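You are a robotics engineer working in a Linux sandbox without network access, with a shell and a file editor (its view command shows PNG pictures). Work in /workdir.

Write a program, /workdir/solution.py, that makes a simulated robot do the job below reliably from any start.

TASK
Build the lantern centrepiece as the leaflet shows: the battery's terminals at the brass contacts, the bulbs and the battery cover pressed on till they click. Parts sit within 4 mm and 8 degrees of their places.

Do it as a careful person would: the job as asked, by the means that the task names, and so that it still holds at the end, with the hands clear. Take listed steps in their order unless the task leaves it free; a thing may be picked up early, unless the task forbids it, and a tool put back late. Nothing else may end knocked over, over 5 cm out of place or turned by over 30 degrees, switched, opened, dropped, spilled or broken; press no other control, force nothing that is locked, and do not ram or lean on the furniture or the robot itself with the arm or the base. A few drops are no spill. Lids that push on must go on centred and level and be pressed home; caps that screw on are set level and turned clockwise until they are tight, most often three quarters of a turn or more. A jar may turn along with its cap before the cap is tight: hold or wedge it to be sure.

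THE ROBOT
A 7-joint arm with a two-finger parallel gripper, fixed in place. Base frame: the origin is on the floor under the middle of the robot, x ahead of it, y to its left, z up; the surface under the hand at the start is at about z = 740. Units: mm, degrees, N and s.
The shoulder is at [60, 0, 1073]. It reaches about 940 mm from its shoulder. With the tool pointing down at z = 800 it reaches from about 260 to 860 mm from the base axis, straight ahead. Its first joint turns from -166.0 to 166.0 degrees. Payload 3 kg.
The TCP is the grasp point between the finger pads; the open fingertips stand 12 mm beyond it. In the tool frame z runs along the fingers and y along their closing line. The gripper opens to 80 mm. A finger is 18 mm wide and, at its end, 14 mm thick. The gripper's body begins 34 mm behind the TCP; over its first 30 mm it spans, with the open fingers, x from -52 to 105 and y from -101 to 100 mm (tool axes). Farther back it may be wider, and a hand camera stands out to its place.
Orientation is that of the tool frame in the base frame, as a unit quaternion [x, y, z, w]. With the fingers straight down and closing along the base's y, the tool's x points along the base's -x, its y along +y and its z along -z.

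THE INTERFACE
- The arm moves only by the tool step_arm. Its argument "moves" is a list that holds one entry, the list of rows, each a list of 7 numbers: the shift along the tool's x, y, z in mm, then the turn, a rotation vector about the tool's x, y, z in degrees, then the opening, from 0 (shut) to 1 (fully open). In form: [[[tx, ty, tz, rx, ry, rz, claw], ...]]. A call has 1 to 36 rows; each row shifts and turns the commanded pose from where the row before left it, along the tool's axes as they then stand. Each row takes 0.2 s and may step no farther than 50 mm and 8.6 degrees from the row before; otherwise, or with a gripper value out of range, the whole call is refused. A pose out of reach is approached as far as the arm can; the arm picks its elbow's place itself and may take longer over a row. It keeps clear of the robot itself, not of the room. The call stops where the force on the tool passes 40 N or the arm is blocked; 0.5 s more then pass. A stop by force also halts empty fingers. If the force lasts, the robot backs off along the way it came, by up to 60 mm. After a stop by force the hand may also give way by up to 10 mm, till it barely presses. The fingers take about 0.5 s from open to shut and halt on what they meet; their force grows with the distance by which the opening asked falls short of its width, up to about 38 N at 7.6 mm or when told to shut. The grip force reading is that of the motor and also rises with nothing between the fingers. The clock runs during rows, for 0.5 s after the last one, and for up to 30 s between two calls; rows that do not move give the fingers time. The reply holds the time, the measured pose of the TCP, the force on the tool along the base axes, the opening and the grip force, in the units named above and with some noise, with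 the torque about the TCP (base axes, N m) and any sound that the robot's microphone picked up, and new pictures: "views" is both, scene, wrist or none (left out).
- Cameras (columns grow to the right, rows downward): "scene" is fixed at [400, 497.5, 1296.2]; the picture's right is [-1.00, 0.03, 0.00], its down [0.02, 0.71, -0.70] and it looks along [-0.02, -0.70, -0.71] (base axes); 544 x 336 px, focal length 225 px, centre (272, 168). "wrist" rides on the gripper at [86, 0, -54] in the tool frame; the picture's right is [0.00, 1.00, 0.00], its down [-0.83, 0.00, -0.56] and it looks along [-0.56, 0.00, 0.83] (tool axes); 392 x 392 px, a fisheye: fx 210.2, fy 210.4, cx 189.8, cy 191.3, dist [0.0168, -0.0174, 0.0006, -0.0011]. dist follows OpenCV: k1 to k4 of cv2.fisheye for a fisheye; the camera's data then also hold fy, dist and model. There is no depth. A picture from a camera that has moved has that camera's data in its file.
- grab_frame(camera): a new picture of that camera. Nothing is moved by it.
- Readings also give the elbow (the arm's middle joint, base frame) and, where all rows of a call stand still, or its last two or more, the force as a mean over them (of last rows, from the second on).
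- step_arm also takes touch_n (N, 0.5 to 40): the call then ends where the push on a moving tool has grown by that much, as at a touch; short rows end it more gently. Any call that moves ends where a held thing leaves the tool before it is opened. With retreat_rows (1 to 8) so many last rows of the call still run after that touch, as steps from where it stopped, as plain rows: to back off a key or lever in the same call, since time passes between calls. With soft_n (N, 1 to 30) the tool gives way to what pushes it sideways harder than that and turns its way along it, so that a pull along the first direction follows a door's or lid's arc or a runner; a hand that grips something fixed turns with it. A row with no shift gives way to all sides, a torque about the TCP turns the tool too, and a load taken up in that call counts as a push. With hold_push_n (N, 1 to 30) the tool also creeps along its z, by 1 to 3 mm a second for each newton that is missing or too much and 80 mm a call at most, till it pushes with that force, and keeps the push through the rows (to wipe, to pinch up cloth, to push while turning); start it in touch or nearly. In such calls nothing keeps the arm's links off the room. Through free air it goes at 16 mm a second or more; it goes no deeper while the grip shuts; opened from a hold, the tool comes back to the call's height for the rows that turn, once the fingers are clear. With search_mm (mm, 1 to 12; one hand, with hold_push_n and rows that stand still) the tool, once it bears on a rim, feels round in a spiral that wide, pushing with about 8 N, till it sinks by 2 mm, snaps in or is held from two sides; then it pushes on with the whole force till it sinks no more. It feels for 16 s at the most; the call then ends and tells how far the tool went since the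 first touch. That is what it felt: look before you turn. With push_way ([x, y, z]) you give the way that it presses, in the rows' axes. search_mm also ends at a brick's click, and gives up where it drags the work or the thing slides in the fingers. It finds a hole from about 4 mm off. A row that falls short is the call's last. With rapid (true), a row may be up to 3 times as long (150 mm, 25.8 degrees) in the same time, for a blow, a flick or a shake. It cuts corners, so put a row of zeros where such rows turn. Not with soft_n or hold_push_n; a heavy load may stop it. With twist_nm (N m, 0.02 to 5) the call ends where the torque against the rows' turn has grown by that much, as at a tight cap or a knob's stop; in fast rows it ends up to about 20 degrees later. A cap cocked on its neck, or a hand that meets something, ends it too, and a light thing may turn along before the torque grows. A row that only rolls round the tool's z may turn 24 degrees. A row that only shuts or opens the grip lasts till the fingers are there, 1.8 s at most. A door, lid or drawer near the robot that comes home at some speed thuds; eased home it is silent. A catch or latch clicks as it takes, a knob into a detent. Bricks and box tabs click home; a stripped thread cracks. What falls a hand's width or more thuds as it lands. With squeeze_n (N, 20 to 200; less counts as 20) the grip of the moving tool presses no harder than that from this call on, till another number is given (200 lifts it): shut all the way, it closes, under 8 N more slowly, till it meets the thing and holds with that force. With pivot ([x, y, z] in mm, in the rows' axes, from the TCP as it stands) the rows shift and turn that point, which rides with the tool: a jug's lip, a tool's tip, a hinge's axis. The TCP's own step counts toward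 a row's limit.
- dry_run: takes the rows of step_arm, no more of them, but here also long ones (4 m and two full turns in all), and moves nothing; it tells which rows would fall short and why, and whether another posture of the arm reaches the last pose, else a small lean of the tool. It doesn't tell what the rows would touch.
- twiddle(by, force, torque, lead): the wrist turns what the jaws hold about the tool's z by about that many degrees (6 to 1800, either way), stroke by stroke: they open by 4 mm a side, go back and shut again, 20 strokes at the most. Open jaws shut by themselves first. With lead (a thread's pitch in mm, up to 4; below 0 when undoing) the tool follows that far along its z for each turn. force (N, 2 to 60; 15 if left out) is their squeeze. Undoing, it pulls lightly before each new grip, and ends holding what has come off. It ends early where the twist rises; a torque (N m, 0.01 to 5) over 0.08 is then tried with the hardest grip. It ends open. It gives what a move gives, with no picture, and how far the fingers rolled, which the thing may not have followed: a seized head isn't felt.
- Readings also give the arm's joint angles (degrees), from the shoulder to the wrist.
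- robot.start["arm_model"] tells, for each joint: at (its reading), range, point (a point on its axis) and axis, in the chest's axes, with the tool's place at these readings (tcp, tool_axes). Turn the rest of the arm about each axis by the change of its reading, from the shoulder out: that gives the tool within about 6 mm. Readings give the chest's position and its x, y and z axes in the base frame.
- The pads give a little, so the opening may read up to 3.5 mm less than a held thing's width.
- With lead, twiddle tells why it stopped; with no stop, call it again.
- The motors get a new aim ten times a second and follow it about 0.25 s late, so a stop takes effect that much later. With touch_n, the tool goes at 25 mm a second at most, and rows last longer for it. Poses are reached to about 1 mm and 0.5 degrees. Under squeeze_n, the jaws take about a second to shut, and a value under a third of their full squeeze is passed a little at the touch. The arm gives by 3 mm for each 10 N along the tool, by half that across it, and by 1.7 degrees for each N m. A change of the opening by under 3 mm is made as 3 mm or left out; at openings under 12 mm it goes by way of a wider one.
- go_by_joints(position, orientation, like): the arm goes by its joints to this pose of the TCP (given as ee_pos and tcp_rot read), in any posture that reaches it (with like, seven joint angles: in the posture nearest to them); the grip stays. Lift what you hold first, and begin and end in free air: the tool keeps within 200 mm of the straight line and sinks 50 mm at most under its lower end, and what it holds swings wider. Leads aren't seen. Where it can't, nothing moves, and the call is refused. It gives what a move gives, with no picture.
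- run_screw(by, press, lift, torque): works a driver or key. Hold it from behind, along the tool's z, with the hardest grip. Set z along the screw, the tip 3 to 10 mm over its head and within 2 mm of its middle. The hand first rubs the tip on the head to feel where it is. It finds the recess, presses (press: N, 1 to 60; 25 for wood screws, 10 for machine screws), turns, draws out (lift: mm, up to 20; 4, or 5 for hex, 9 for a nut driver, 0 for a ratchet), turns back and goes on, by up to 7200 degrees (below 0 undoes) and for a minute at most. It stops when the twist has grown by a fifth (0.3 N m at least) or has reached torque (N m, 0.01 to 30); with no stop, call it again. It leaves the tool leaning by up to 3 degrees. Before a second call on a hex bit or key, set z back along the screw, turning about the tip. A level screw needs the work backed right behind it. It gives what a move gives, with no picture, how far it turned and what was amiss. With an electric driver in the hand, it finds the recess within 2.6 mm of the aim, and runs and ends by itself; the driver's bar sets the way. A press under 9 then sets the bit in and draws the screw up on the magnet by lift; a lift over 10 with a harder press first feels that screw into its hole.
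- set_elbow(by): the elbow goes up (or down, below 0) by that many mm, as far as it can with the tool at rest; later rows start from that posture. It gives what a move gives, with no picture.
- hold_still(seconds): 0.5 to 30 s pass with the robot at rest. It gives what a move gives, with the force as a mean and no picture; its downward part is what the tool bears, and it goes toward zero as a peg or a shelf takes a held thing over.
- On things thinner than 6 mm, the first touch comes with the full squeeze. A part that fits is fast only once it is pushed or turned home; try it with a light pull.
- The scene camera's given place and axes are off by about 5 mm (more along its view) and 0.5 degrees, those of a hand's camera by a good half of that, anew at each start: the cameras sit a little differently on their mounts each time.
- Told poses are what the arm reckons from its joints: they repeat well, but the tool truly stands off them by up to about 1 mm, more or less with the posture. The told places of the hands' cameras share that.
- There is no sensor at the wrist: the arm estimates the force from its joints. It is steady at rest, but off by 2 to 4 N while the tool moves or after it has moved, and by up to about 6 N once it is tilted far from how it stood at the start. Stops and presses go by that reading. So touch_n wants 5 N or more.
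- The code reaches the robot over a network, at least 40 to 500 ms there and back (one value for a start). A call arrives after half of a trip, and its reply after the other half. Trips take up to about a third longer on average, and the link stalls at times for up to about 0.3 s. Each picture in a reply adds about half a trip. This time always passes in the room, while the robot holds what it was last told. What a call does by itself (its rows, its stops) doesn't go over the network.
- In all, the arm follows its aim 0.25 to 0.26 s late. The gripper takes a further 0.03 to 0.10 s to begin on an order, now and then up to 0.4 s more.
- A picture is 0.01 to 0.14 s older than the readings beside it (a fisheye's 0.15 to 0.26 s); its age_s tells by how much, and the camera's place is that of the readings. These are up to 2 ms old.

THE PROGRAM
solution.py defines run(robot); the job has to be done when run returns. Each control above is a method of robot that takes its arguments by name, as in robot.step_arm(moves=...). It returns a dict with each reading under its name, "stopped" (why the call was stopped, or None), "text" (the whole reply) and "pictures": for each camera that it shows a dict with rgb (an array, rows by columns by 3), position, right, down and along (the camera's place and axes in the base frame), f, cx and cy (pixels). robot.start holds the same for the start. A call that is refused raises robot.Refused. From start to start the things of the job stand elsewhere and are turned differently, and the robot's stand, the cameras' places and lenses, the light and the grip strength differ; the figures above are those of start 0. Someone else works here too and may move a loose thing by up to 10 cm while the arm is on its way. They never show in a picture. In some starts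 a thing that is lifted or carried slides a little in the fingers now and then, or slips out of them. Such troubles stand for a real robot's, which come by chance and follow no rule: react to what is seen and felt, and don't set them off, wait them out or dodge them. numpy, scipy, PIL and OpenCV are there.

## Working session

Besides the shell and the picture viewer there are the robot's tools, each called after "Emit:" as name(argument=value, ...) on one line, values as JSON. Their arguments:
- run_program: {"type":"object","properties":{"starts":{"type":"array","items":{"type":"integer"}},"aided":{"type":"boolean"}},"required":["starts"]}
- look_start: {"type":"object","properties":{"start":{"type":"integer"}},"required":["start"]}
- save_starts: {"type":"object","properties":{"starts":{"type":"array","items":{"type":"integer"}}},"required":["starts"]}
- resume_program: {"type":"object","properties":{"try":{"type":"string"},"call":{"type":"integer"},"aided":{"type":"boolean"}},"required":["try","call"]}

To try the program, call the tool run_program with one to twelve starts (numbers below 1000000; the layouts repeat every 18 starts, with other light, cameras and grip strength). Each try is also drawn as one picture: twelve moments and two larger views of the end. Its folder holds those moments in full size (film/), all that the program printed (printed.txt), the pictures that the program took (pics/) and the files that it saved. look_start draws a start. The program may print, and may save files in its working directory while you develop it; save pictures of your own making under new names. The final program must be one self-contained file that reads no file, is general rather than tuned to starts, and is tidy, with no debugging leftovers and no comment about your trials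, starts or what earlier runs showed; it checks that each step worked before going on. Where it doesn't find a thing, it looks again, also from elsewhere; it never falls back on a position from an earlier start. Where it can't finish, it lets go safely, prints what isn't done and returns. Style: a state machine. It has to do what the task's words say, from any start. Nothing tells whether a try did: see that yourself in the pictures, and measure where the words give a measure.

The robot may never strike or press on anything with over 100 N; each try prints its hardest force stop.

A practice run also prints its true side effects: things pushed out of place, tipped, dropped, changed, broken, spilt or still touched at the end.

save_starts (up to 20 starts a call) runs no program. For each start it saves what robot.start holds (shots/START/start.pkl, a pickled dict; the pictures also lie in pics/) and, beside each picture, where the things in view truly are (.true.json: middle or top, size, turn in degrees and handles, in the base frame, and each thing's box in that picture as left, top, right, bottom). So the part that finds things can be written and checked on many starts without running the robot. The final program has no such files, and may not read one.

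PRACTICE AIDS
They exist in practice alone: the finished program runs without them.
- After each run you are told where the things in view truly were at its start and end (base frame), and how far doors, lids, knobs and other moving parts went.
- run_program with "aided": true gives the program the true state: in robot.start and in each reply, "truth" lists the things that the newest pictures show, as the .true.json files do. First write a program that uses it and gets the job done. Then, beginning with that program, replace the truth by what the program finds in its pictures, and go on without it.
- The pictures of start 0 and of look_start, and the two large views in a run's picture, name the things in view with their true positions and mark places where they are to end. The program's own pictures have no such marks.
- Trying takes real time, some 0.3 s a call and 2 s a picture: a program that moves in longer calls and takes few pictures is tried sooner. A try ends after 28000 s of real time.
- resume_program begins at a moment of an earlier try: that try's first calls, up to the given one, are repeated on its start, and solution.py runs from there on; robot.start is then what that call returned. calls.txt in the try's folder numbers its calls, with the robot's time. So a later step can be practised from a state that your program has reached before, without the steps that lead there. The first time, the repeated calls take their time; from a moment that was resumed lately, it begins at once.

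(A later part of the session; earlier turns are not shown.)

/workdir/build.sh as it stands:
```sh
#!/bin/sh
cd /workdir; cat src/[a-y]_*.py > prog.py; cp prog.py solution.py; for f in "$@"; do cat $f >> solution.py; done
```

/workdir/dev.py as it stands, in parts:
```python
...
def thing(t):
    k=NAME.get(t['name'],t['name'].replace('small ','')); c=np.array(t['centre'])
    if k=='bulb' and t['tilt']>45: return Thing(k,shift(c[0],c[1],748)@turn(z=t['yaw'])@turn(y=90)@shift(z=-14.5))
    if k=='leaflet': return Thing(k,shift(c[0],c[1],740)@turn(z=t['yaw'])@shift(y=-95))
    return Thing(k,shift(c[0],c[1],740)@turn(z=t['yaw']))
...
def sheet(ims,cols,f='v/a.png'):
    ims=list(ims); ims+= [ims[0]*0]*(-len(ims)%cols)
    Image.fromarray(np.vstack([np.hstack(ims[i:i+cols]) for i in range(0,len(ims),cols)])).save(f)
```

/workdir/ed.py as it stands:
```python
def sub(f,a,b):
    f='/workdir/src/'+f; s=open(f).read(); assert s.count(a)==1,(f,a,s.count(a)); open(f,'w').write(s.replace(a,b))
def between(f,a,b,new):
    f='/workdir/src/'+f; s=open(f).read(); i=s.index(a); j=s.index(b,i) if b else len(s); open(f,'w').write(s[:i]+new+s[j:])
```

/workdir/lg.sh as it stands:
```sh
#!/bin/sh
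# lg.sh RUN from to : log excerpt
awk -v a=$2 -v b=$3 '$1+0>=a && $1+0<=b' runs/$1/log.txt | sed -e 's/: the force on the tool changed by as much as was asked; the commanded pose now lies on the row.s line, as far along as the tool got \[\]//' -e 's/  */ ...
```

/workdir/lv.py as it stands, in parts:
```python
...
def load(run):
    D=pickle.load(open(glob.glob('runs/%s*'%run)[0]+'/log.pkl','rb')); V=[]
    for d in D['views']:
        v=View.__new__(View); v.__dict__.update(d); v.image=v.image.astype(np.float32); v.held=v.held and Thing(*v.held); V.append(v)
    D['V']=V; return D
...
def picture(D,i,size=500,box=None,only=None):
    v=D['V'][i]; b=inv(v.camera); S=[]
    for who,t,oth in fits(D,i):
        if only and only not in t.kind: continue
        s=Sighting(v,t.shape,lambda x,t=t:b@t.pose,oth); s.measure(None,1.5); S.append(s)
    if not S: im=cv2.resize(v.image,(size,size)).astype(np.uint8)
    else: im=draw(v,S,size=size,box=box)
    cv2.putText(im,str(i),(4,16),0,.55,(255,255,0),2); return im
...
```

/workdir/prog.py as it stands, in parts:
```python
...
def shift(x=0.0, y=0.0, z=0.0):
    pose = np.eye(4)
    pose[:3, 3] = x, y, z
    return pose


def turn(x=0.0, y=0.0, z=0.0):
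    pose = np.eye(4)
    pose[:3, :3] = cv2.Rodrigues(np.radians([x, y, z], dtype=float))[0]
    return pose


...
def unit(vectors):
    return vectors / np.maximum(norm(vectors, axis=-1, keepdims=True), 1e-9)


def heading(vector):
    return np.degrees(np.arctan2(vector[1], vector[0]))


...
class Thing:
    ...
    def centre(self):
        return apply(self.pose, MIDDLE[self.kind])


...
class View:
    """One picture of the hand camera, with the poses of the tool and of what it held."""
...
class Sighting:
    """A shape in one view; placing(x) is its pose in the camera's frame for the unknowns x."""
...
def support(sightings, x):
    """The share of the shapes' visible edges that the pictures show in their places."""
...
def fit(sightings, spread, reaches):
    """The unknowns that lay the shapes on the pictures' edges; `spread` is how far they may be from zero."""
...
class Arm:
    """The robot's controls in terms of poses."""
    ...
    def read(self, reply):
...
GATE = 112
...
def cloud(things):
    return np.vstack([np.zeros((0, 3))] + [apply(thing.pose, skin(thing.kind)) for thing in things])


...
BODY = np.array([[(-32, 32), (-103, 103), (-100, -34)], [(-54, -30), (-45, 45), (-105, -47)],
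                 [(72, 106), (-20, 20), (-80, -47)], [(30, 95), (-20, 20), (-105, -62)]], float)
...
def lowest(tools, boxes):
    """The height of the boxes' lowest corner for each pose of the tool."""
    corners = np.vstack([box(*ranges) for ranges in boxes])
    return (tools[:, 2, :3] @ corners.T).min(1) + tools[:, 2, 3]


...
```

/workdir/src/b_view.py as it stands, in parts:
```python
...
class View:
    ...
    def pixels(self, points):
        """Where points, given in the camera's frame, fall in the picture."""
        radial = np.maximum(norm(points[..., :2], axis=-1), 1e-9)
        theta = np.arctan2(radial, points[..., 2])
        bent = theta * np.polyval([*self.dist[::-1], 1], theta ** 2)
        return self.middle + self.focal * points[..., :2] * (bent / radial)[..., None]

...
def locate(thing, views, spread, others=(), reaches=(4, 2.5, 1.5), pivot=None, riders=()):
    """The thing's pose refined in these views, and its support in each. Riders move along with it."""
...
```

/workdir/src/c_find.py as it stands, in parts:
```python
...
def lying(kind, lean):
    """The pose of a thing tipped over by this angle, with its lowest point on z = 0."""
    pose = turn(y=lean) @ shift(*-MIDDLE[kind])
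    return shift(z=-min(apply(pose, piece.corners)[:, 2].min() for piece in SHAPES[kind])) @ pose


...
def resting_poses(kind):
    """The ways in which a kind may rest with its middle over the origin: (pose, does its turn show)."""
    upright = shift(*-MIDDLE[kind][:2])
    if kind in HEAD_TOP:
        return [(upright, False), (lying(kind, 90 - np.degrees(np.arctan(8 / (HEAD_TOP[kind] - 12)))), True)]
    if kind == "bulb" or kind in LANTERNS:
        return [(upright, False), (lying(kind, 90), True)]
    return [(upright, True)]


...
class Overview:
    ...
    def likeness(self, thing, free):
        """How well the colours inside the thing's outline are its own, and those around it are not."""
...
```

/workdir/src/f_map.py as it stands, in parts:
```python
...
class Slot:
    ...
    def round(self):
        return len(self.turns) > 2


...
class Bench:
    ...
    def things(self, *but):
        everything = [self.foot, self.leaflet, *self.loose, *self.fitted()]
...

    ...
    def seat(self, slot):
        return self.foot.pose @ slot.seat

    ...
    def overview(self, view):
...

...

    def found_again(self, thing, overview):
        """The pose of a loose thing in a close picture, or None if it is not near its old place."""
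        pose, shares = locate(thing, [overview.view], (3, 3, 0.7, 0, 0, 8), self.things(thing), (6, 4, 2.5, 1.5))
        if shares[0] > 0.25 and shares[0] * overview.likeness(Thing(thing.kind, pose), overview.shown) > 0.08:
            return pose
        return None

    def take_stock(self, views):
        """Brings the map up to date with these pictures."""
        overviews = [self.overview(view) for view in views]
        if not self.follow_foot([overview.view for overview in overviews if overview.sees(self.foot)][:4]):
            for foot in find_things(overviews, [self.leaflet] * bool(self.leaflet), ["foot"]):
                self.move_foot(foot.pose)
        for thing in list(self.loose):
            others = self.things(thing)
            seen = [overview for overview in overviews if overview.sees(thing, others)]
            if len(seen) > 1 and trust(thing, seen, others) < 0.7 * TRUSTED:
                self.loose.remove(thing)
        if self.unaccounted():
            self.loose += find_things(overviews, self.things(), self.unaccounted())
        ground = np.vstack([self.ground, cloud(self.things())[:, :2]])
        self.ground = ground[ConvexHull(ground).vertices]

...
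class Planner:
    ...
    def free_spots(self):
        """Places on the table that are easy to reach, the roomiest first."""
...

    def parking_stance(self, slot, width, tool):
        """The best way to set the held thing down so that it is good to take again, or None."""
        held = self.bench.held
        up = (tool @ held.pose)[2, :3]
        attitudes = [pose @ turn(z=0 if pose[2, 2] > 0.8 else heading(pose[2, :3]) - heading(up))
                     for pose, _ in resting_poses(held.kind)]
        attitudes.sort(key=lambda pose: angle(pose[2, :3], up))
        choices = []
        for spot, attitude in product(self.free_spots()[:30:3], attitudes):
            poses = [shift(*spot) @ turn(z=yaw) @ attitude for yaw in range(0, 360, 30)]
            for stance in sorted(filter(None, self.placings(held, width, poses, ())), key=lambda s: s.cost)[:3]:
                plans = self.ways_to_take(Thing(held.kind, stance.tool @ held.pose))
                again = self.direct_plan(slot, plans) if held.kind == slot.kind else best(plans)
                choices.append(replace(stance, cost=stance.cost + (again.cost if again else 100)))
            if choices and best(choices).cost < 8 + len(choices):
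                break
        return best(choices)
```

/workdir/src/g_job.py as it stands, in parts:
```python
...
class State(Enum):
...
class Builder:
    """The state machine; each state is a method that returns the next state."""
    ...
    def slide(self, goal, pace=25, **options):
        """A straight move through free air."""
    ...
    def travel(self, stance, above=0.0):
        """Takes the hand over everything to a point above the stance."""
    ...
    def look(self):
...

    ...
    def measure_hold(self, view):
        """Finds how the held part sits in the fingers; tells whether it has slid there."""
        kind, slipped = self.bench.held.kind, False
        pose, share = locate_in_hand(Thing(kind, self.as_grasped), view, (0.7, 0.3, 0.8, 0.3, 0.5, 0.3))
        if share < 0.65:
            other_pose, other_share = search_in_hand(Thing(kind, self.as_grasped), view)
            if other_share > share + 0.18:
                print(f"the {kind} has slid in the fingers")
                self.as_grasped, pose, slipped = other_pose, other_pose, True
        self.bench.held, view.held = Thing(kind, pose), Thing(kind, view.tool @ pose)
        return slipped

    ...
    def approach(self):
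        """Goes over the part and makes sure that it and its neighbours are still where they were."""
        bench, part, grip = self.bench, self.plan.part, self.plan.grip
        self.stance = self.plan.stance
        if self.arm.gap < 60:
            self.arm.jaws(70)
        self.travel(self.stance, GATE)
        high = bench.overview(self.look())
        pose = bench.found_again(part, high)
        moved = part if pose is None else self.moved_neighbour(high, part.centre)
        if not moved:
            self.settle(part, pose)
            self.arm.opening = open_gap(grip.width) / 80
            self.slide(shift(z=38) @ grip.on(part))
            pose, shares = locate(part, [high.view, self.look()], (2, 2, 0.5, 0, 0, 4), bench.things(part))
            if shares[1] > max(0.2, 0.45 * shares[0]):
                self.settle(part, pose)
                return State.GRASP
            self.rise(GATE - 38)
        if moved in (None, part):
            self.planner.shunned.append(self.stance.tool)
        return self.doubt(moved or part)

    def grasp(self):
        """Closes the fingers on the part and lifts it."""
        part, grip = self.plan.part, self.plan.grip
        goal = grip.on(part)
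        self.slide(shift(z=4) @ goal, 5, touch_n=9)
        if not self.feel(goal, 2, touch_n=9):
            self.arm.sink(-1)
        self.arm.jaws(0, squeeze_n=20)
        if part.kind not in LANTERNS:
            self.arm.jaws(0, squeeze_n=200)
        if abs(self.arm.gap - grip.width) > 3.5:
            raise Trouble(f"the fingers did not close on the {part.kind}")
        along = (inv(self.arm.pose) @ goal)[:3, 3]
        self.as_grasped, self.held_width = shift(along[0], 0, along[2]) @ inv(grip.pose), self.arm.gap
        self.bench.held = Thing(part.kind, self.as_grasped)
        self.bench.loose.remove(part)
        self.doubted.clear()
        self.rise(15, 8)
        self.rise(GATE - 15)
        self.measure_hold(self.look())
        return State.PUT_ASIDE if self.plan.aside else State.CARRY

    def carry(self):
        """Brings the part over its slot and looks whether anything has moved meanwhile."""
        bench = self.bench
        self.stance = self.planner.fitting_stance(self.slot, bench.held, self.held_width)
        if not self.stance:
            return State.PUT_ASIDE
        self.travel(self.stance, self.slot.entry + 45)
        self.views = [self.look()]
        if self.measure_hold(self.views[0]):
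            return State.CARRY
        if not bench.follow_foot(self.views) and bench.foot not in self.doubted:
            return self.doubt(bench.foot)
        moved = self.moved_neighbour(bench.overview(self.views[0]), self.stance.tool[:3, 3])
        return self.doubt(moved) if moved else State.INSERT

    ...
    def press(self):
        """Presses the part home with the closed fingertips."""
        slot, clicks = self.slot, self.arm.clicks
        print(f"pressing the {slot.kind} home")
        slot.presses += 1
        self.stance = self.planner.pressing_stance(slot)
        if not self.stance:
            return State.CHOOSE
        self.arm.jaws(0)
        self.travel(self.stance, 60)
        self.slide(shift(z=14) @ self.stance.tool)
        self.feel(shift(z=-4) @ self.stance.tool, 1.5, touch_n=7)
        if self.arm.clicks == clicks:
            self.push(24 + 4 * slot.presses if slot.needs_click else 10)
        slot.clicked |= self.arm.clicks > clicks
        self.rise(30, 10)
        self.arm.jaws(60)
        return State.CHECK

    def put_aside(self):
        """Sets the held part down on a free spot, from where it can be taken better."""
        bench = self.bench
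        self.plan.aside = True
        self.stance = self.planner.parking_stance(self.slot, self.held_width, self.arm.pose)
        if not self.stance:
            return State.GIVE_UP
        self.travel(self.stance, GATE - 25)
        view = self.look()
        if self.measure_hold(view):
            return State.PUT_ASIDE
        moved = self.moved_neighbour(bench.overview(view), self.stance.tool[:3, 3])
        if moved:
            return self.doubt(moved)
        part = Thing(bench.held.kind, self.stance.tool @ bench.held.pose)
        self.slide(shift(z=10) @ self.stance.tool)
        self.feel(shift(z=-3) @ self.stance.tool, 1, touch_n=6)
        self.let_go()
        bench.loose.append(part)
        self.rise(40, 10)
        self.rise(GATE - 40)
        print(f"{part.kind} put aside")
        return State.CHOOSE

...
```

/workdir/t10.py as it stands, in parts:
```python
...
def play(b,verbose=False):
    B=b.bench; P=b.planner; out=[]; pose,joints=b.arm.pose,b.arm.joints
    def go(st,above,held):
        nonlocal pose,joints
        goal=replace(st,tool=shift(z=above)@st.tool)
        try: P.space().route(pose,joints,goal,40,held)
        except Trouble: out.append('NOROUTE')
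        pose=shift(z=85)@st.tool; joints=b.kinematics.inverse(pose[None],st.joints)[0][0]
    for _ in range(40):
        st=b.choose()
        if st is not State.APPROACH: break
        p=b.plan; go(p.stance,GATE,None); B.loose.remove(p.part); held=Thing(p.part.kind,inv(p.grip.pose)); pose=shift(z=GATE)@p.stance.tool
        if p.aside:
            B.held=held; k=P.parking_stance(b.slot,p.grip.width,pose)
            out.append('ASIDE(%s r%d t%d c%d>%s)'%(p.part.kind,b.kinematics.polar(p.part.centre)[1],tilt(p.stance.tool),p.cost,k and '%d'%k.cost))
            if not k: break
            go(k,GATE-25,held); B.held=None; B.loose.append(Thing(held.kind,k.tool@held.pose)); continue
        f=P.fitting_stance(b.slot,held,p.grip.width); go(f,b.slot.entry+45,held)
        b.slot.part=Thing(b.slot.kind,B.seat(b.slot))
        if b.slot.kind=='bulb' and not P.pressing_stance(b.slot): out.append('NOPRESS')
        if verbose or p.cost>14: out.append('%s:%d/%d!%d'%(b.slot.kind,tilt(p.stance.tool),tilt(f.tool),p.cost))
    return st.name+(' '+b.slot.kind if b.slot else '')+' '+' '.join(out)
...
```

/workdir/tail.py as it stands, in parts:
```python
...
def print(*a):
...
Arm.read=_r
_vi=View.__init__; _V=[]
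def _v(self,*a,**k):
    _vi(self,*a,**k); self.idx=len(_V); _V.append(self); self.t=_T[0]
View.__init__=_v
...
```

View /workdir/v/a.png

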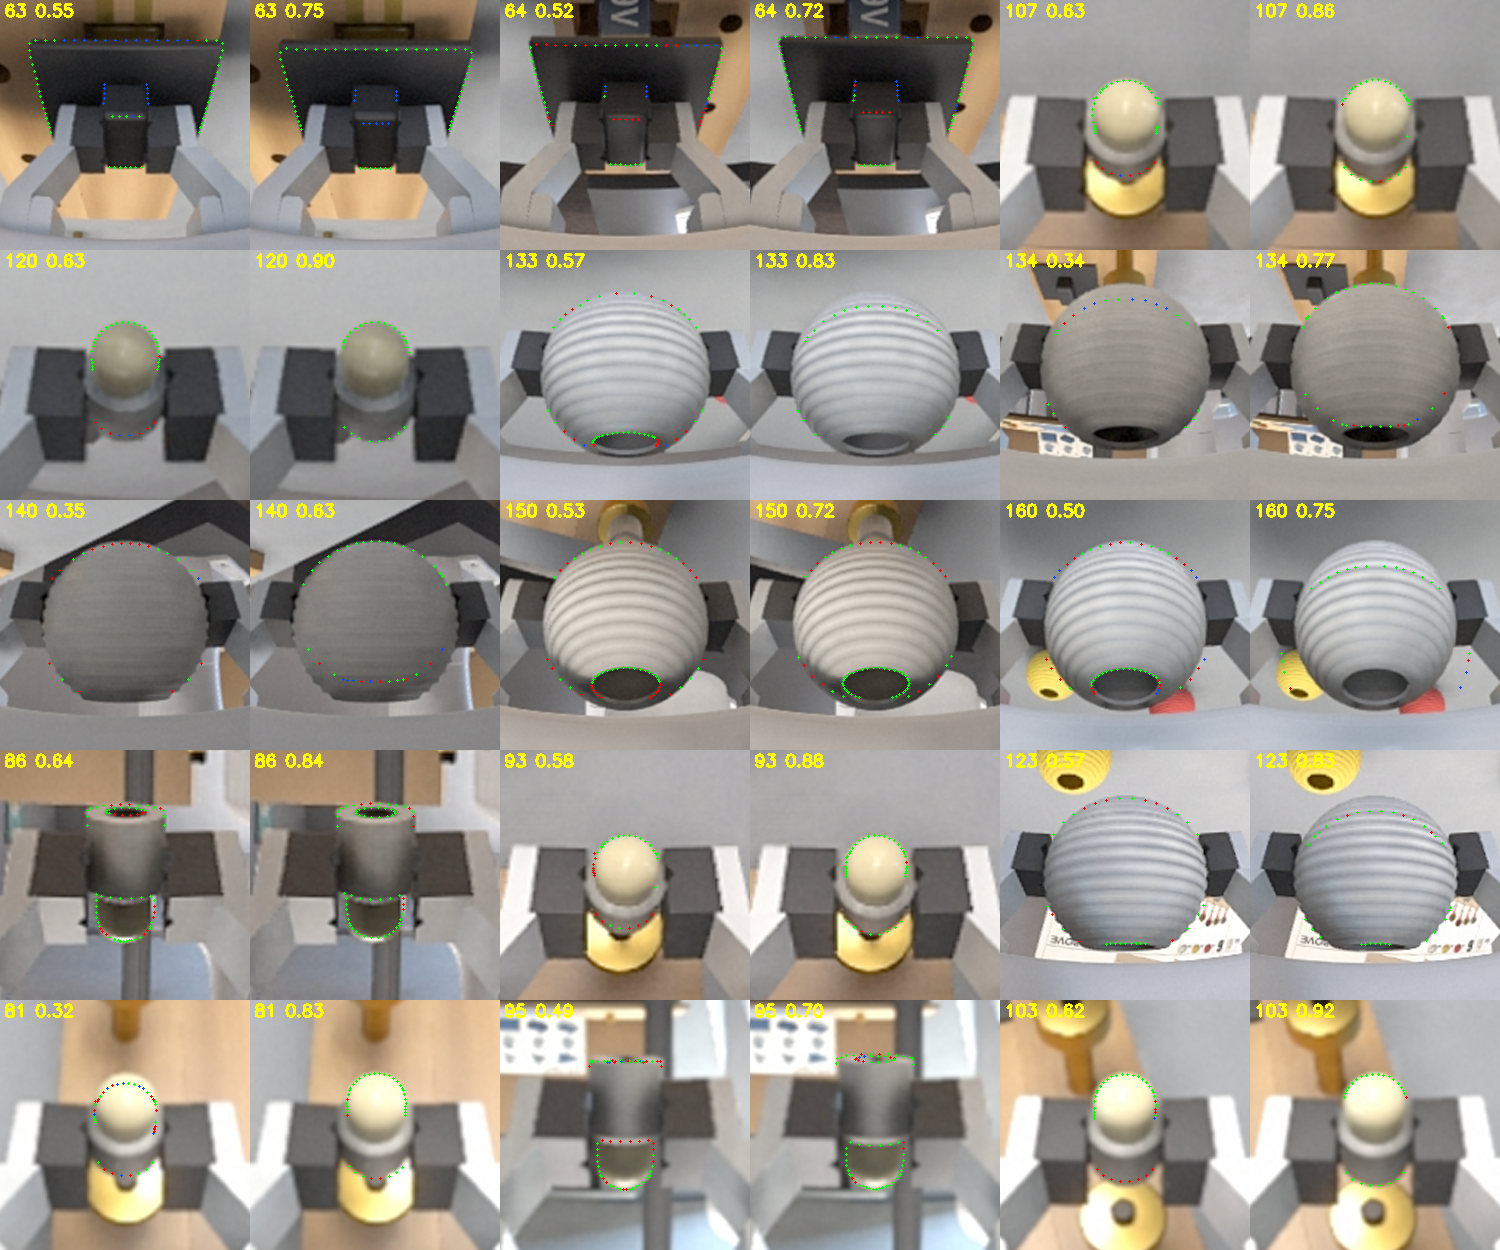

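```bash
cd /workdir; export OMP_NUM_THREADS=1 OPENBLAS_NUM_THREADS=1; cat > t23.py <<'E'
from lv import *
def seqs(D):
    out=[]; cur=None
    for e in D['log']:
        if e[0]=='state' and e[4] is None: cur=None
        if e[0]=='hold':
            if cur is None: cur=[e[2],e[3],[]]; out.append(cur)
            if e[5][-1] not in cur[2]: cur[2].append(e[5][-1])
    return out
def across(kind,pose,v):
    h=Thing(kind,pose); ray=unit(h.centre-v.mount[:3,3]); side=np.cross([0,1,0],ray); back=inv(v.mount)
    best=None
    for d in (-4,-2,0,2,4):
        S=[Sighting(v,h.shape,lambda x:back@shift(*(side*(d+x[0])+[0,x[1],0]))@pose)]
        x=fit(S,(3,.5),(3,2,1.5)); s=support(S,x)
        if best is None or s-.01*abs(d+x[0])>best[0]: best=(s-.01*abs(d+x[0]),d+x[0],s)
    return best[1:]
if __name__=='__main__':
  for run in sys.argv[1:]:
    D=load(run); o=[]
    for kind,pose,ii in seqs(D):
        o.append(kind[:2]+kind[-1]+'%d:'%ii[0]+','.join('%.1f'%across(kind,pose,D['V'][i])[0] for i in ii))
    print(run,' '.join(o))
E
python3 t23.py 010_start0 011_start1_ 011_start2 011_start3 011_start4 011_start5 011_start17 012_start40 012_start42 012_start53 2>&1 | head -5; python3 t23.py 011_start2 011_start3 011_start4 011_start5 011_start17 012_start40 012_start42 012_start53
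```

```text
010_start0 bay23:-0.5,-0.6,-0.5 cor29:-0.4,-0.4,-0.4 shm35:0.1,0.2,0.2 shm41:-0.5,-0.5,-0.5 mem47:-0.4,-0.4,-0.4 mem53:0.2,0.1,0.2 lom59:-1.2,-1.1,-1.1 lom64:-0.1,-0.0,-0.1 bub70:0.3,0.3,0.3 bub76:0.8,1.5,1.7 bub82:0.8,1.0,0.8 bub88:0.2 bub91:0.7,0.7,0.5 bub97:0.5 bub100:0.7,0.7,0.7 whn106:-0.8,-0.7,-0.7 whn112:-0.5,-0.6,-0.5 yen118:-1.2,-1.2,-1.1 yen124:0.4,0.4,0.4 ren130:-0.8,-0.8,-0.8
Traceback (most recent call last):
  File "/workdir/t23.py", line 20, in <module>
    D=load(run); o=[]
  File "/workdir/lv.py", line 4, in load
011_start2 bay22:-0.9,-1.0,-1.0 mem28:-1.0 cor31:-1.1,-1.0,-0.9 shm37:-0.1,0.0,0.0 shm43:0.8,0.4,0.3 mem49:-0.6,-0.6,-0.5 mem55:0.5,0.4,0.3 lom61:-0.8,-0.6,-0.6 bub67:0.2,0.4,0.3 bub73:0.7,0.8,0.6 bub79:0.1,0.0,-0.0 bub85:2.2,1.8,1.9 bub91:1.4,1.7,1.6 whn97:0.7,0.7,-0.7 whn103:-0.5,-0.4,-0.4 yen109:-0.0,-0.1,-0.1 yen115:-0.8,-0.9,-0.9 ren121:-1.1,-1.2,-1.1
011_start3 bay21:-1.1,-0.6,-1.3 shm27:-1.2 cor30:0.1,0.1,0.2 shm36:0.1,-0.2,0.0 shm42:-0.7,-0.6,-0.6 mem48:-0.6,-0.7,-0.7 mem54:0.4,0.3,0.5 lom60:-0.4,-0.1,-0.1 bub66:1.5,1.3,1.5 bub75:0.4,0.0,0.1 bub81:0.7,1.1,1.2 bub87:0.2,0.1,0.1 bub93:0.9 bub96:0.5,0.7,0.6 whn102:-0.0,0.0,-0.1 whn108:-0.1,-0.1,-0.1 yen114:-0.2,-0.2,-0.3 yen120:-1.0,-1.0,-1.1 ren126:-0.5,-0.7,-0.7
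011_start4 bay55:-1.7,-1.7,-1.6 cor61:-0.4,-0.4,-0.5 shm67:-1.1,-1.1,-1.0 shm73:0.9,0.9,0.8 shm82:-0.7,-0.3,-0.2 mem88:-1.1,-1.2,-1.0 mem94:0.4,0.5,0.8 lom100:-0.7,-0.7,-0.7 bub106:-0.6,-0.5,-0.4 bub112:0.2,0.1,0.1 bub123:0.5,0.5,0.6 bub129:-0.2,-0.2,-0.2 bub135:0.2,0.5,0.4,0.4,0.3,0.2,0.2,0.1,0.1,0.1,-0.0,-0.1,-0.1
011_start5 bay22:-0.6,-0.6,-0.5 cor28:0.4,0.4,0.3 shm34:0.3,0.3,0.3 shm40:-0.3,-0.2,-0.2 mem46:-0.2,-0.1,-0.2 mem52:-0.1,-0.1,-0.1 lom58:0.5,-0.2,0.0 bub64:0.6,0.4,0.5 bub70:-0.3,-0.2,-0.1 bub76:-0.1 bub79:0.8,1.0,1.0 bub85:0.3 bub88:-0.0,0.2,0.2 bub94:1.1 bub97:-0.2,0.2,0.1 whn103:-0.4,-0.4,-0.4 whn109:-0.2,-0.2,-0.2 yen115:-0.2,-0.1,-0.1 yen121:-0.6,-0.6,-0.6 ren127:-0.3,-0.2,-0.2
011_start17 bay38:-0.2,-0.2,0.1 cor44:-0.4,-0.4,-0.6 shm50:-0.9,-0.8,-1.0 shm56:-1.3,-1.1,-1.3 mem62:-1.5,-1.4,-1.4 mem68:0.4
012_start40 bay55:0.1,0.1,0.2 cor61:0.2,0.3,0.3,0.2,0.2,0.3 shm70:-0.1,-0.0,-0.0 shm76:-0.7,-0.5,-0.6 mem82:-0.3,-0.3,-0.3 mem88:-1.1,-0.5,-0.4 lom94:-0.1,-0.1,-0.1 bub100:0.1,-0.0,0.1 bub106:0.3,0.1,0.1,0.1 bub114:0.4,0.3,0.3 bub120:0.0,0.1,0.1 bub126:0.5,0.8,0.7,0.7 whn133:0.1,0.0,0.0,0.1 whn140:1.1,1.3 whn148:-0.1,-0.0,-0.1,-0.0 whn154:-0.0,-0.0,-0.0,0.0 whn160:-0.2,-0.3 whn164:-0.1,-0.1,-0.1,-0.0 whn170:-0.1,-0.2 whn174:0.0,0.0 whn182:-0.4,-0.4
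012_start42 bay22:-0.2,-0.3,0.0 cor28:0.0,-0.1,0.3 shm34:-0.6,-0.6,-0.6 shm40:-0.4,-0.6,-0.6,-0.6,-0.5 mem67:-0.1,-0.1,-0.1 mem73:-0.6,-0.6,-0.6 lom79:-0.5,-0.3,-0.3 bub85:-0.5,-0.3,-0.5,-0.4 bub92:-0.8,-0.8,-0.8,-0.8 bub99:-0.2,-0.0,0.1 bub105:-0.1,-0.1,-0.1 bub111:0.5,0.6,0.6 whn117:-0.3,-0.3,-0.3 whn123:-0.6,-0.5 whn127:4.6,4.9,4.9,0.5 yen134:-0.4,-0.4,-0.4 yen140:-0.3,-0.0,-0.4 ren146:-0.1,-0.1,-0.1
012_start53 bay38:0.2,1.4,1.4 cor44:0.3,0.3,0.2 shm50:-0.1,-0.2,-0.2 shm56:-0.5,-0.4,-0.6 mem62:-0.2,-0.1,-0.1 mem68:0.3,0.3,0.3 lom74:-0.2,-0.1,-0.1 bub80:0.1,1.7,1.8,1.6 bub94:0.1,-0.6,1.3,1.2,-0.1 bub102:0.0,0.4,0.4,0.4
```

```bash
cd /workdir; cat > lz.py <<'E'
"""lz.py RUN cx cy r idx... : zoomed crops with grid"""
from lv import *
def crop(v,cx,cy,r,size=370):
    k=size/2/r; im=cv2.warpAffine(v.image,np.array([[k,0,size/2-k*cx],[0,k,size/2-k*cy]]),(size,size),flags=cv2.INTER_CUBIC); im=(255*(im.clip(0,255)/255.)**.7).astype(np.uint8)
    for y in range(0,size,37): im[y,::6]=(255,0,0)
    cv2.putText(im,str(v.idx),(4,16),0,.55,(255,255,0),2); return im
if __name__=='__main__':
    ims=[]
    for a in sys.argv[1:]:
        r,ii=a.split(':'); D=load(r)
        for i in ii.split(','): ims.append(crop(D['V'][int(i)],192,270,62))
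    sheet(ims,4)
E
python3 lz.py 012_start53:38,39,80,81,94,95,96,97,102,103,104,105; ./lg.sh 012_start53 495 700 130 | grep -v "found_again\|standing_proud\|cpu"
```

```text
 503.8 hold bulb [80] [0.05 0.13 -0.01 -0.01 -0.03 0.02] sup 0.68 gap 15.1
 503.8 CARRY call 288 bulb
 510.7 hold bulb [81] [-0.11 0.04 -0.16 0 -0.02 0.01] sup 0.32 gap 14.8
 510.7 wide bulb 81 [-4.8 0.2 1.5 -0.1 -11.3 0.1] sup 0.83
 510.7 >> the bulb has slid in the fingers
 510.7 CARRY call 291 bulb
 514.4 hold bulb [82] [0.07 0.05 0.10 -0.01 0.01 0.01] sup 0.79 gap 14.8
 514.4 loc follow_foot foot [82] [-0.41 0.21 -0.21 0 0 -0.04] sup [0.76]
 514.4 INSERT call 293 bulb
 514.4 loc target short stem [82] [0.07 0.15 -0.02 -0.05 -0.01 0] sup [0.63]
 517.5 hold bulb [83] [0.03 0.04 0.02 -0.01 -0.01 0.01] sup 0.79 gap 14.8
 517.5 loc follow_foot foot [83] [-0.09 0.08 0.03 0 0 -0.01] sup [0.77]
 517.5 loc target short stem [82, 83] [0.09 0.11 -0.01 -0.02 0 0] sup [0.63 0.75]
 523.2 ! stopped in row 8 [608.7 276.8 817.9] F [0.4 -2.7 2.8] gap 14.8
 546.0 CHECK call 319 bulb
 548.7 loc follow_foot foot [84] [-0.15 0.10 -0.11 0 0 -0.07] sup [0.76]
 548.7 PRESS call 321 bulb
 548.7 >> pressing the bulb home
 581.9 CHECK call 347 bulb
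 584.5 loc follow_foot foot [85] [0.67 -0.34 0.05 0 0 -0.01] sup [0.82]
 593.4 >> the bulb is not where it was seen
 593.4 SEARCH call 355 bulb
 602.9 loc follow_foot foot [89, 90] [0.08 0.13 -0.62 0 0 0.06] sup [0.79 0.78]
 602.9 map foot[589 123 754] leaflet[918 54 872] yellow lantern[744 -129 763] yellow lantern[355 -8 763] white lantern[529 -271 76
 602.9 CHOOSE call 361 bulb
 602.9 plan bulb [482 373 747] cost 7 tilt 45 
 602.9 APPROACH call 361 bulb
 611.9 loc approach bulb [92, 93] [-0.15 -0.11 -0.09 0 0 -1.01] sup [0.64 0.62]
 611.9 GRASP call 365 bulb
 622.9 hold bulb [94] [0.05 -0.03 0.24 0 0 0.01] sup 0.47 gap 14.8
 622.9 wide bulb 94 [-3.4 -0.0 2.6 0.0 -3.8 0.0] sup 0.61
 622.9 CARRY call 372 bulb
 630.7 hold bulb [95] [-0.03 -0.06 -0.05 0.01 -0.02 0.01] sup 0.49 gap 14.8
 630.7 wide bulb 95 [4.6 -0.1 -3.5 0.0 6.7 0.0] sup 0.70
 630.7 >> the bulb has slid in the fingers
 630.7 CARRY call 374 bulb
 634.4 hold bulb [96] [-0.02 0.04 0.08 -0.01 0.01 0] sup 0.60 gap 14.8
 634.4 wide bulb 96 [-5.1 -0.1 4.9 -0.0 -0.5 0.1] sup 0.78
 634.4 >> the bulb has slid in the fingers
 634.4 CARRY call 376 bulb
 637.9 hold bulb [97] [0.01 -0.02 0.01 0 -0.01 0.01] sup 0.79 gap 14.8
 637.9 INSERT call 378 bulb
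 637.9 loc target short stem [97] [-0.11 -0.07 0.04 0.01 -0.05 0] sup [0.74]
 640.8 hold bulb [98] [-0.02 -0.03 0.02 0 -0.01 0.01] sup 0.73 gap 14.8
 640.8 loc follow_foot foot [98] [0.15 -0.35 -0.02 0 0 -0.04] sup [0.66]
 640.8 loc follow_foot foot [98] [-0.02 -0.42 -0.01 0 0 -0.15] sup [0.66]
 640.8 loc target short stem [97, 98] [-0.21 0.14 0.09 -0.07 -0.16 0] sup [0.74 0.77]
 646.1 ! stopped in row 5 [625.0 262.1 821.9] F [1.3 -4.8 3.8] gap 14.8
 650.7 ! stopped in row 5 [626.8 260.6 821.5] F [0.4 -3.8 2.4] gap 14.8
 656.4 ! stopped in row 10 [624.5 262.5 815.2] F [1.6 -5.4 1.1] gap 14.8
 663.1 ! None ['heard: snap'] [624.7 262.2 813.7] F [-1.5 -5.4 15.5] gap 14.8
 668.1 CHECK call 402 bulb
 670.8 >> bulb fitted
 670.8 CHOOSE call 404 bulb
 670.8 plan bulb [625 485 747] cost 10 tilt -12 
 670.8 APPROACH call 404 bulb
 679.6 loc approach bulb [100, 101] [0.33 0.10 -0.02 0 0 -0.16] sup [0.75 0.63]
 679.6 GRASP call 410 bulb
 690.2 hold bulb [102] [0.03 -0.02 -0.05 0 -0.02 0] sup 0.69 gap 14.8
 690.2 CARRY call 417 bulb
```

View /workdir/v/a.png

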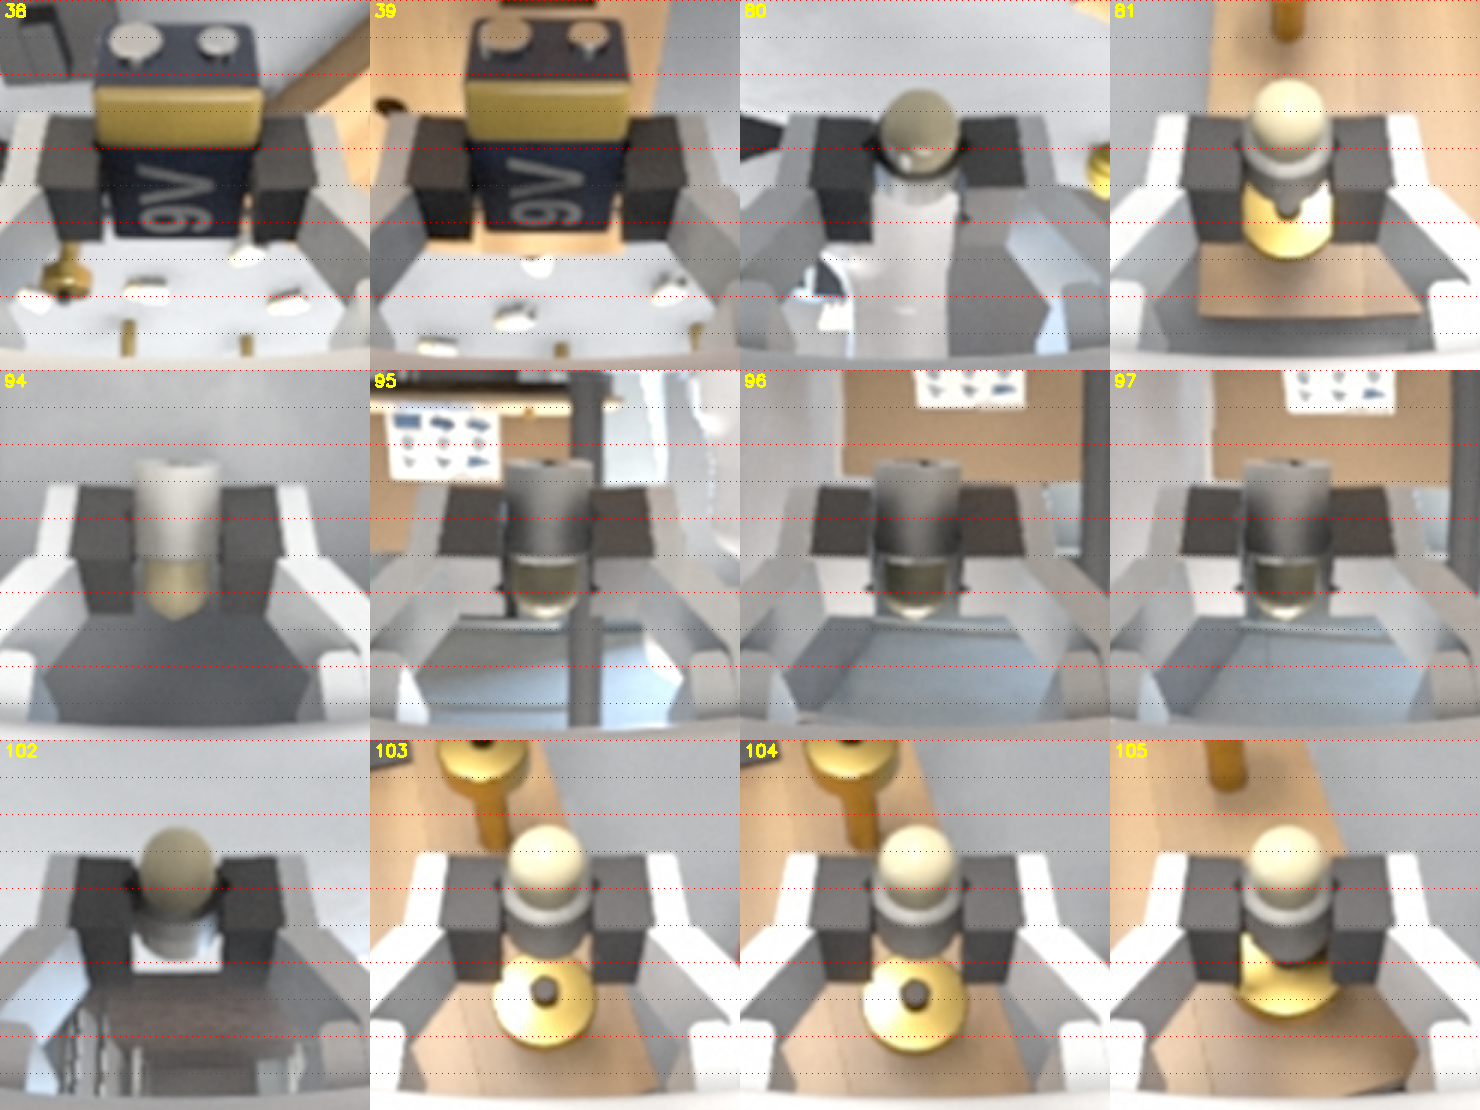

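```bash
cd /workdir; python3 - <<'E'
import json,glob
d=json.load(open('runs/008_start19/data.json'))
for t in d['truth'][:40]:
    if t['name'] in('lantern bulb','block battery'): print(t)
E
cat runs/012_start53/calls.txt | sed -n 50,60p | cut -c1-200; ./lg.sh 012_start42 270 345 130 | grep -v "found_again\|standing_proud\|cpu"; ./lg.sh 012_start42 835 900 130 | grep -v "found_again\|standing_proud\|cpu"
```

```text
{'name': 'block battery', 'centre': [755.0, -88.0, 748.0], 'size': [48.0, 26.0, 17.0], 'yaw': -84.0, 'tilt': 0, 'foot_top_z': [740.0, 757.0]}
{'name': 'lantern bulb', 'centre': [501.0, 212.0, 748.0], 'size': [16.0, 16.0, 29.0], 'yaw': 142.0, 'tilt': 93, 'foot_top_z': [739.0, 756.0]}
{'name': 'lantern bulb', 'centre': [392.0, 246.0, 748.0], 'size': [16.0, 16.0, 29.0], 'yaw': 113.0, 'tilt': 93, 'foot_top_z': [739.0, 756.0]}
{'name': 'lantern bulb', 'centre': [622.0, 292.0, 748.0], 'size': [16.0, 16.0, 29.0], 'yaw': 123.0, 'tilt': 93, 'foot_top_z': [739.0, 756.0]}
{'name': 'lantern bulb', 'centre': [569.0, 329.0, 748.0], 'size': [16.0, 16.0, 29.0], 'yaw': 28.0, 'tilt': 93, 'foot_top_z': [739.0, 756.0]}
50 58.6 s hold_still
51 58.8 s grab_frame
52 63.7 s go_by_joints
53 65.3 s go_by_joints
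54 66.5 s hold_still
55 66.7 s grab_frame
56 70.0 s go_by_joints
57 71.2 s hold_still
58 71.4 s grab_frame
59 73.8 s go_by_joints
60 75.0 s hold_still
 271.3 hold short stem [41] [-0.38 -0.10 -0.37 0.01 -0.02 0] sup 0.78 gap 26.6
 271.3 loc follow_foot foot [41] [-0.36 0.03 0.20 0 0 0.01] sup [0.39]
 271.3 loc follow_foot foot [41] [-1.11 0.41 -0.07 0 0 0.15] sup [0.42]
 271.3 INSERT call 148 short stem
 274.3 hold short stem [42] [-0.27 -0.09 -0.33 0.01 -0.03 0] sup 0.68 gap 26.6
 274.3 loc follow_foot foot [42] [-0.11 0.15 -0.04 0 0 0.01] sup [0.33]
 274.3 loc follow_foot foot [42] [-0.41 0.72 -0.09 0 0 0.24] sup [0.35]
 275.8 >> the foot is not where it was seen
 275.8 SEARCH call 151 short stem
 288.7 loc follow_foot foot [43, 45] [-0.15 -0.04 0.08 0 0 -0.01] sup [0.81 0.86]
 840.9 loc approach white lantern [121, 122] [-0.12 -0.10 0.13 0 0 0.18] sup [0.86 0.71]
 840.9 GRASP call 500 white lantern
 850.9 hold white lantern [123] [-0.04 0.01 -0.53 0 0.04 0] sup 0.57 gap 51.1
 850.9 wide white lantern 123 [-9.6 0.1 0.9 -0.0 -5.9 -0.0] sup 0.83
 850.9 >> the white lantern has slid in the fingers
 850.9 CARRY call 506 white lantern
 850.9 PUT_ASIDE call 506 white lantern
 872.0 hold white lantern [124] [0.00 0.02 0.01 0 -0.02 0] sup 0.84 gap 51.1
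 877.5 ! stopped in row 14 [487.6 381.5 763.7] F [0.6 0.0 -0.4] gap 51.1
 881.6 >> white lantern put aside
 881.6 CHOOSE call 516 white lantern
 881.6 plan white lantern [491 388 762] cost 24 tilt -22 
 881.6 APPROACH call 516 white lantern
 888.4 loc approach white lantern [125, 126] [-0.16 -0.36 -0.24 0 0 -0.29] sup [0.31 0.28]
 888.4 GRASP call 520 white lantern
 897.6 hold white lantern [127] [-0.10 -0.01 -0.11 0 0 0] sup 0.44 gap 50.6
 897.6 wide white lantern 127 [3.7 0.1 3.6 -0.0 1.3 0.0] sup 0.84
 897.6 >> the white lantern has slid in the fingers
 897.6 CARRY call 526 white lantern
```

```bash
cd /workdir; python3 - <<'E'
import json,glob,collections
c=collections.Counter()
for f in glob.glob('runs/00[89]*/data.json'):
    for t in json.load(open(f))['truth']: c[t['name'],t['tilt']]+=1
print(sorted(c.items()))
from lv import *
D=load('012_start42'); 
sheet([picture(D,i,500,box=(196,196,196)) for i in (41,42,125)],3)
E
python3 - <<'E'
from ed import *
sub('g_job.py','''        if share < 0.65:
            other_pose''','''        if share < 0:
            other_pose''')
sub('g_job.py','''        self.doubted.clear()
''','''        self.doubted.clear()
        self.measure_hold(self.look())
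''')
s=open('tail.py').read()
s=s.replace('_vi=View.__init__','''_TR=[None]
def _pic(self):
    self.read(self.robot.hold_still(seconds=0.5)); r=self.robot.grab_frame(camera="wrist"); _TR[0]=r.get('truth')
    return r["pictures"]["wrist"]
Arm.picture=_pic
_vi=View.__init__''').replace("self.t=_T[0]","self.t=_T[0]; self.truth=_TR[0]")
open('tail.py','w').write(s)
E
./build.sh tail.py
```

```text
[(('battery cover', 0), 15), (('block battery', 0), 18), (('lantern bulb', 0), 2), (('lantern bulb', 93), 84), (('leaflet', 0), 4), (('long stem', 0), 18), (('medium stem', 0), 36), (('oak centrepiece foot', 0), 18), (('short stem', 0), 36), (('small red lantern', 0), 18), (('small white lantern', 0), 36), (('small yellow lantern', 0), 36), (('stem holder', 0), 6)]
```

View /workdir/v/a.png

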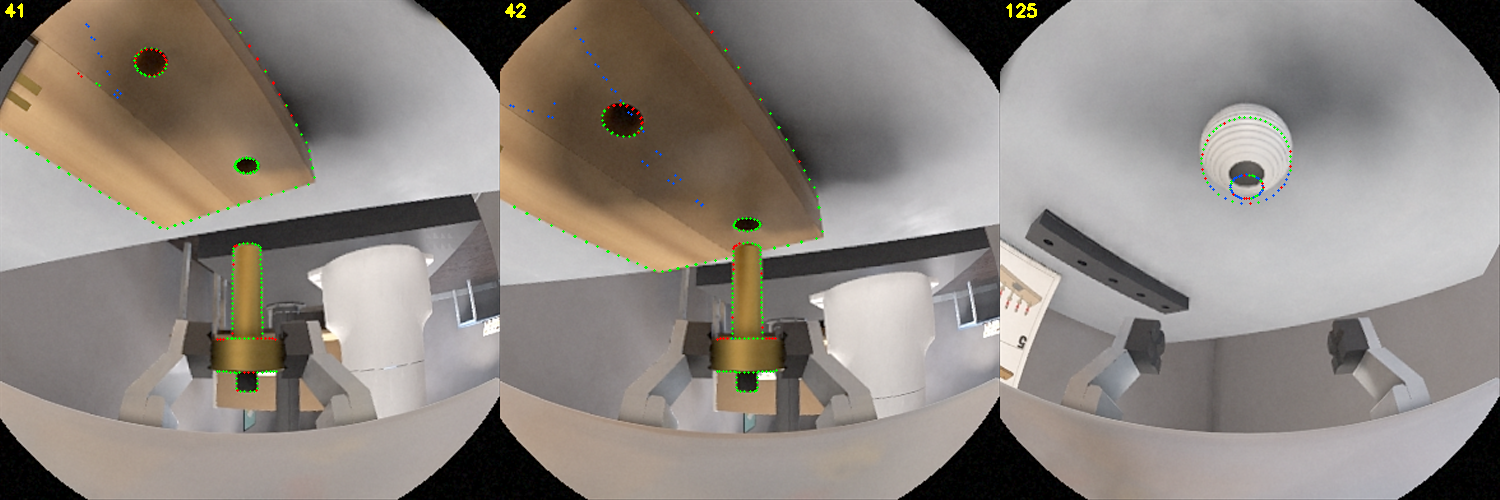

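```bash
cd /workdir; python3 - <<'E'
from ed import *
sub('b_view.py','bent = theta * np.polyval([*self.dist[::-1], 1], theta ** 2)\n        return self.middle','bent = theta * np.polyval([*self.dist[::-1], 1], np.minimum(theta, 1.3) ** 2)\n        return self.middle')
sub('c_find.py','return [(upright, False), (lying(kind, 90), True)]','return [(upright, False), (lying(kind, 93 if kind == "bulb" else 90), True)]')
between('f_map.py','    def found_again(','    def take_stock(','''    def found_again(self, thing, overview, enough=0.25):
        """The pose of a loose thing in a close picture, or None if it is not near its old place."""
        found = []
        for x, y in ((0, 0), (6, 0), (-6, 0), (0, 6), (0, -6)):
            guess = Thing(thing.kind, shift(x, y) @ thing.pose)
            pose, shares = locate(guess, [overview.view], (3, 3, 0.7, 0, 0, 8), self.things(thing), (6, 4, 2.5, 1.5))
            found.append((shares[0], pose))
            if shares[0] > 0.65:
                break
        share, pose = max(found, key=lambda entry: entry[0])
        if share > enough and share * overview.likeness(Thing(thing.kind, pose), overview.shown) > 0.08:
            return pose
        return None

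''')
sub('g_job.py','pose = bench.found_again(part, high)','pose = bench.found_again(part, high, 0.25 if part in self.doubted else 0.45)')
sub('g_job.py','''        if not self.stance:
            return State.GIVE_UP
        self.travel(self.stance, GATE - 25)''','''        if not self.stance:
            return State.GIVE_UP
        self.travel(self.stance, GATE - 25)''')
E
./build.sh tail.py; export OMP_NUM_THREADS=1 OPENBLAS_NUM_THREADS=1; cat > t24.py <<'E'
from t15 import *
E
cat > t15.py <<'E'
from lv import *
class R: pass
def restore(run,t):
    D=load(run); s=int(run.split('start')[1]); r=R(); r.start=pickle.load(open(f'shots/{s%18}/start.pkl','rb')); b=Builder(r); B=b.bench; B.table=D['table']; b.mount=D['mount']; B.white=D['white']
    st=[e for e in D['log'] if e[0]=='state' and e[1]<=t][-1]; W=[Thing(*w) for w in st[3]]; B.foot,B.leaflet=W[:2]; B.held=st[4] and Thing(*st[4])
    for w in W[2:]:
        sl=[q for q in B.slots if q.kind==w.kind and not q.part and norm(B.seat(q)[:3,3]-w.pose[:3,3])<6]
        if sl: sl[0].part=w
        else: B.loose.append(w)
    g=np.vstack([cloud([Thing(*w) for w in e[3]])[:,:2] for e in [e for e in D['log'] if e[0]=='state'][1:3]]); B.ground=g[ConvexHull(g).vertices]
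    a=[e for e in D['log'] if e[0]=='arm' and e[1]<=t][-1]; b.arm.pose,b.arm.gap,b.arm.joints=a[2],a[4],a[5]; b.held_width=a[4]
    b.slot=next((q for q in B.slots if not q.part),None)
    return b,D
E
python3 - <<'E'
from t15 import *
b,D=restore('012_start53',760); B=b.bench; h=B.held; print(h, b.arm.pose)
up=(b.arm.pose@h.pose)[2,:3]; print(up, B.loose and [(t.kind,t.centre.round()) for t in B.loose])
sp=b.planner.free_spots(); print(sp[:30:3])
for pose,_ in resting_poses('bulb'):
    att=pose@turn(z=0 if pose[2,2]>.8 else heading(pose[2,:3])-heading(up)); T=shift(*sp[0])@att@inv(h.pose); print(T, lowest(T[None],BODY)-B.table)
E
```

```text
Thing(kind='bulb', pose=array([[ 0.21, -0.  ,  0.98, -7.51],
       [-0.  , -1.  , -0.  , -0.05],
       [ 0.98, -0.  , -0.21,  8.04],
       [ 0.  ,  0.  ,  0.  ,  1.  ]])) [[  0.04   0.98   0.2  624.2 ]
 [  0.2   -0.21   0.96 -23.3 ]
 [  0.98   0.    -0.2  813.4 ]
 [  0.     0.     0.     1.  ]]
[ 0.01 -0.    1.  ] [('yellow lantern', array([ 744., -129.,  763.])), ('yellow lantern', array([355.,  -8., 763.])), ('white lantern', array([ 529., -271.,  763.])), ('holder', array([721., 462., 750.])), ('red lantern', array([721., -18., 763.])), ('white lantern', array([ 653., -199.,  763.])), ('bulb', array([661., 595., 747.])), ('bulb', array([561., 333., 747.])), ('bulb', array([596., 337., 747.]))]
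[[ 428.17  381.17  739.59]
 [ 389.09  189.92  739.59]
 [ 401.54  166.51  739.59]
 [ 462.9   417.14  739.59]
 [ 532.37  489.08  739.59]
 [ 412.33  142.27  739.59]
 [ 416.49  240.38  739.59]
 [ 458.69 -161.16  739.59]
 [ 424.01  177.46  739.59]
 [ 432.39  214.92  739.59]]
[[  0.21  -0.     0.98 421.9 ]
 [ -0.    -1.    -0.   381.12]
 [  0.98  -0.    -0.21 748.63]
 [  0.     0.     0.     1.  ]] [-33.81]
[[  0.99   0.01  -0.16 422.64]
 [ -0.06   0.96  -0.27 382.99]
 [  0.15   0.28   0.95 741.81]
 [  0.     0.     0.     1.  ]] [-126.32]
```

```bash
cd /workdir; python3 - <<'E'
from ed import *
between('f_map.py','    def parking_stance(','        choices = []','''    def parking_stance(self, slot, width):
        """The best way to set the held thing down so that it is good to take again, or None."""
        held = self.bench.held
        to_hand = heading(-held.pose[2, :3])
        attitudes = [pose @ turn(z=0 if pose[2, 2] > 0.8 else heading(pose[2, :3]) - to_hand)
                     for pose, _ in resting_poses(held.kind)][::-1 if held.kind == "bulb" else 1]
''')
sub('g_job.py','parking_stance(self.slot, self.held_width, self.arm.pose)','parking_stance(self.slot, self.held_width)')
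sub('g_job.py','self.slide(shift(z=10) @ self.stance.tool)','self.slide(shift(z=14) @ self.stance.tool)')
E
sed -i 's/parking_stance(b.slot,p.grip.width,pose)/parking_stance(b.slot,p.grip.width)/' t10.py; ./build.sh tail.py; export OMP_NUM_THREADS=1 OPENBLAS_NUM_THREADS=1; python3 t10.py 17 7
```

```text
7 24s INSPECT ASIDE(bulb r681 t28 c19>9) ASIDE(bulb r632 t0 c20>9) ASIDE(bulb r734 t0 c20>3) ASIDE(bulb r817 t-28 c34>3)
17 28s INSPECT medium stem:47/47!31 ASIDE(bulb r742 t0 c20>5) ASIDE(bulb r843 t45 c56>12) yellow lantern:22/22!15
```

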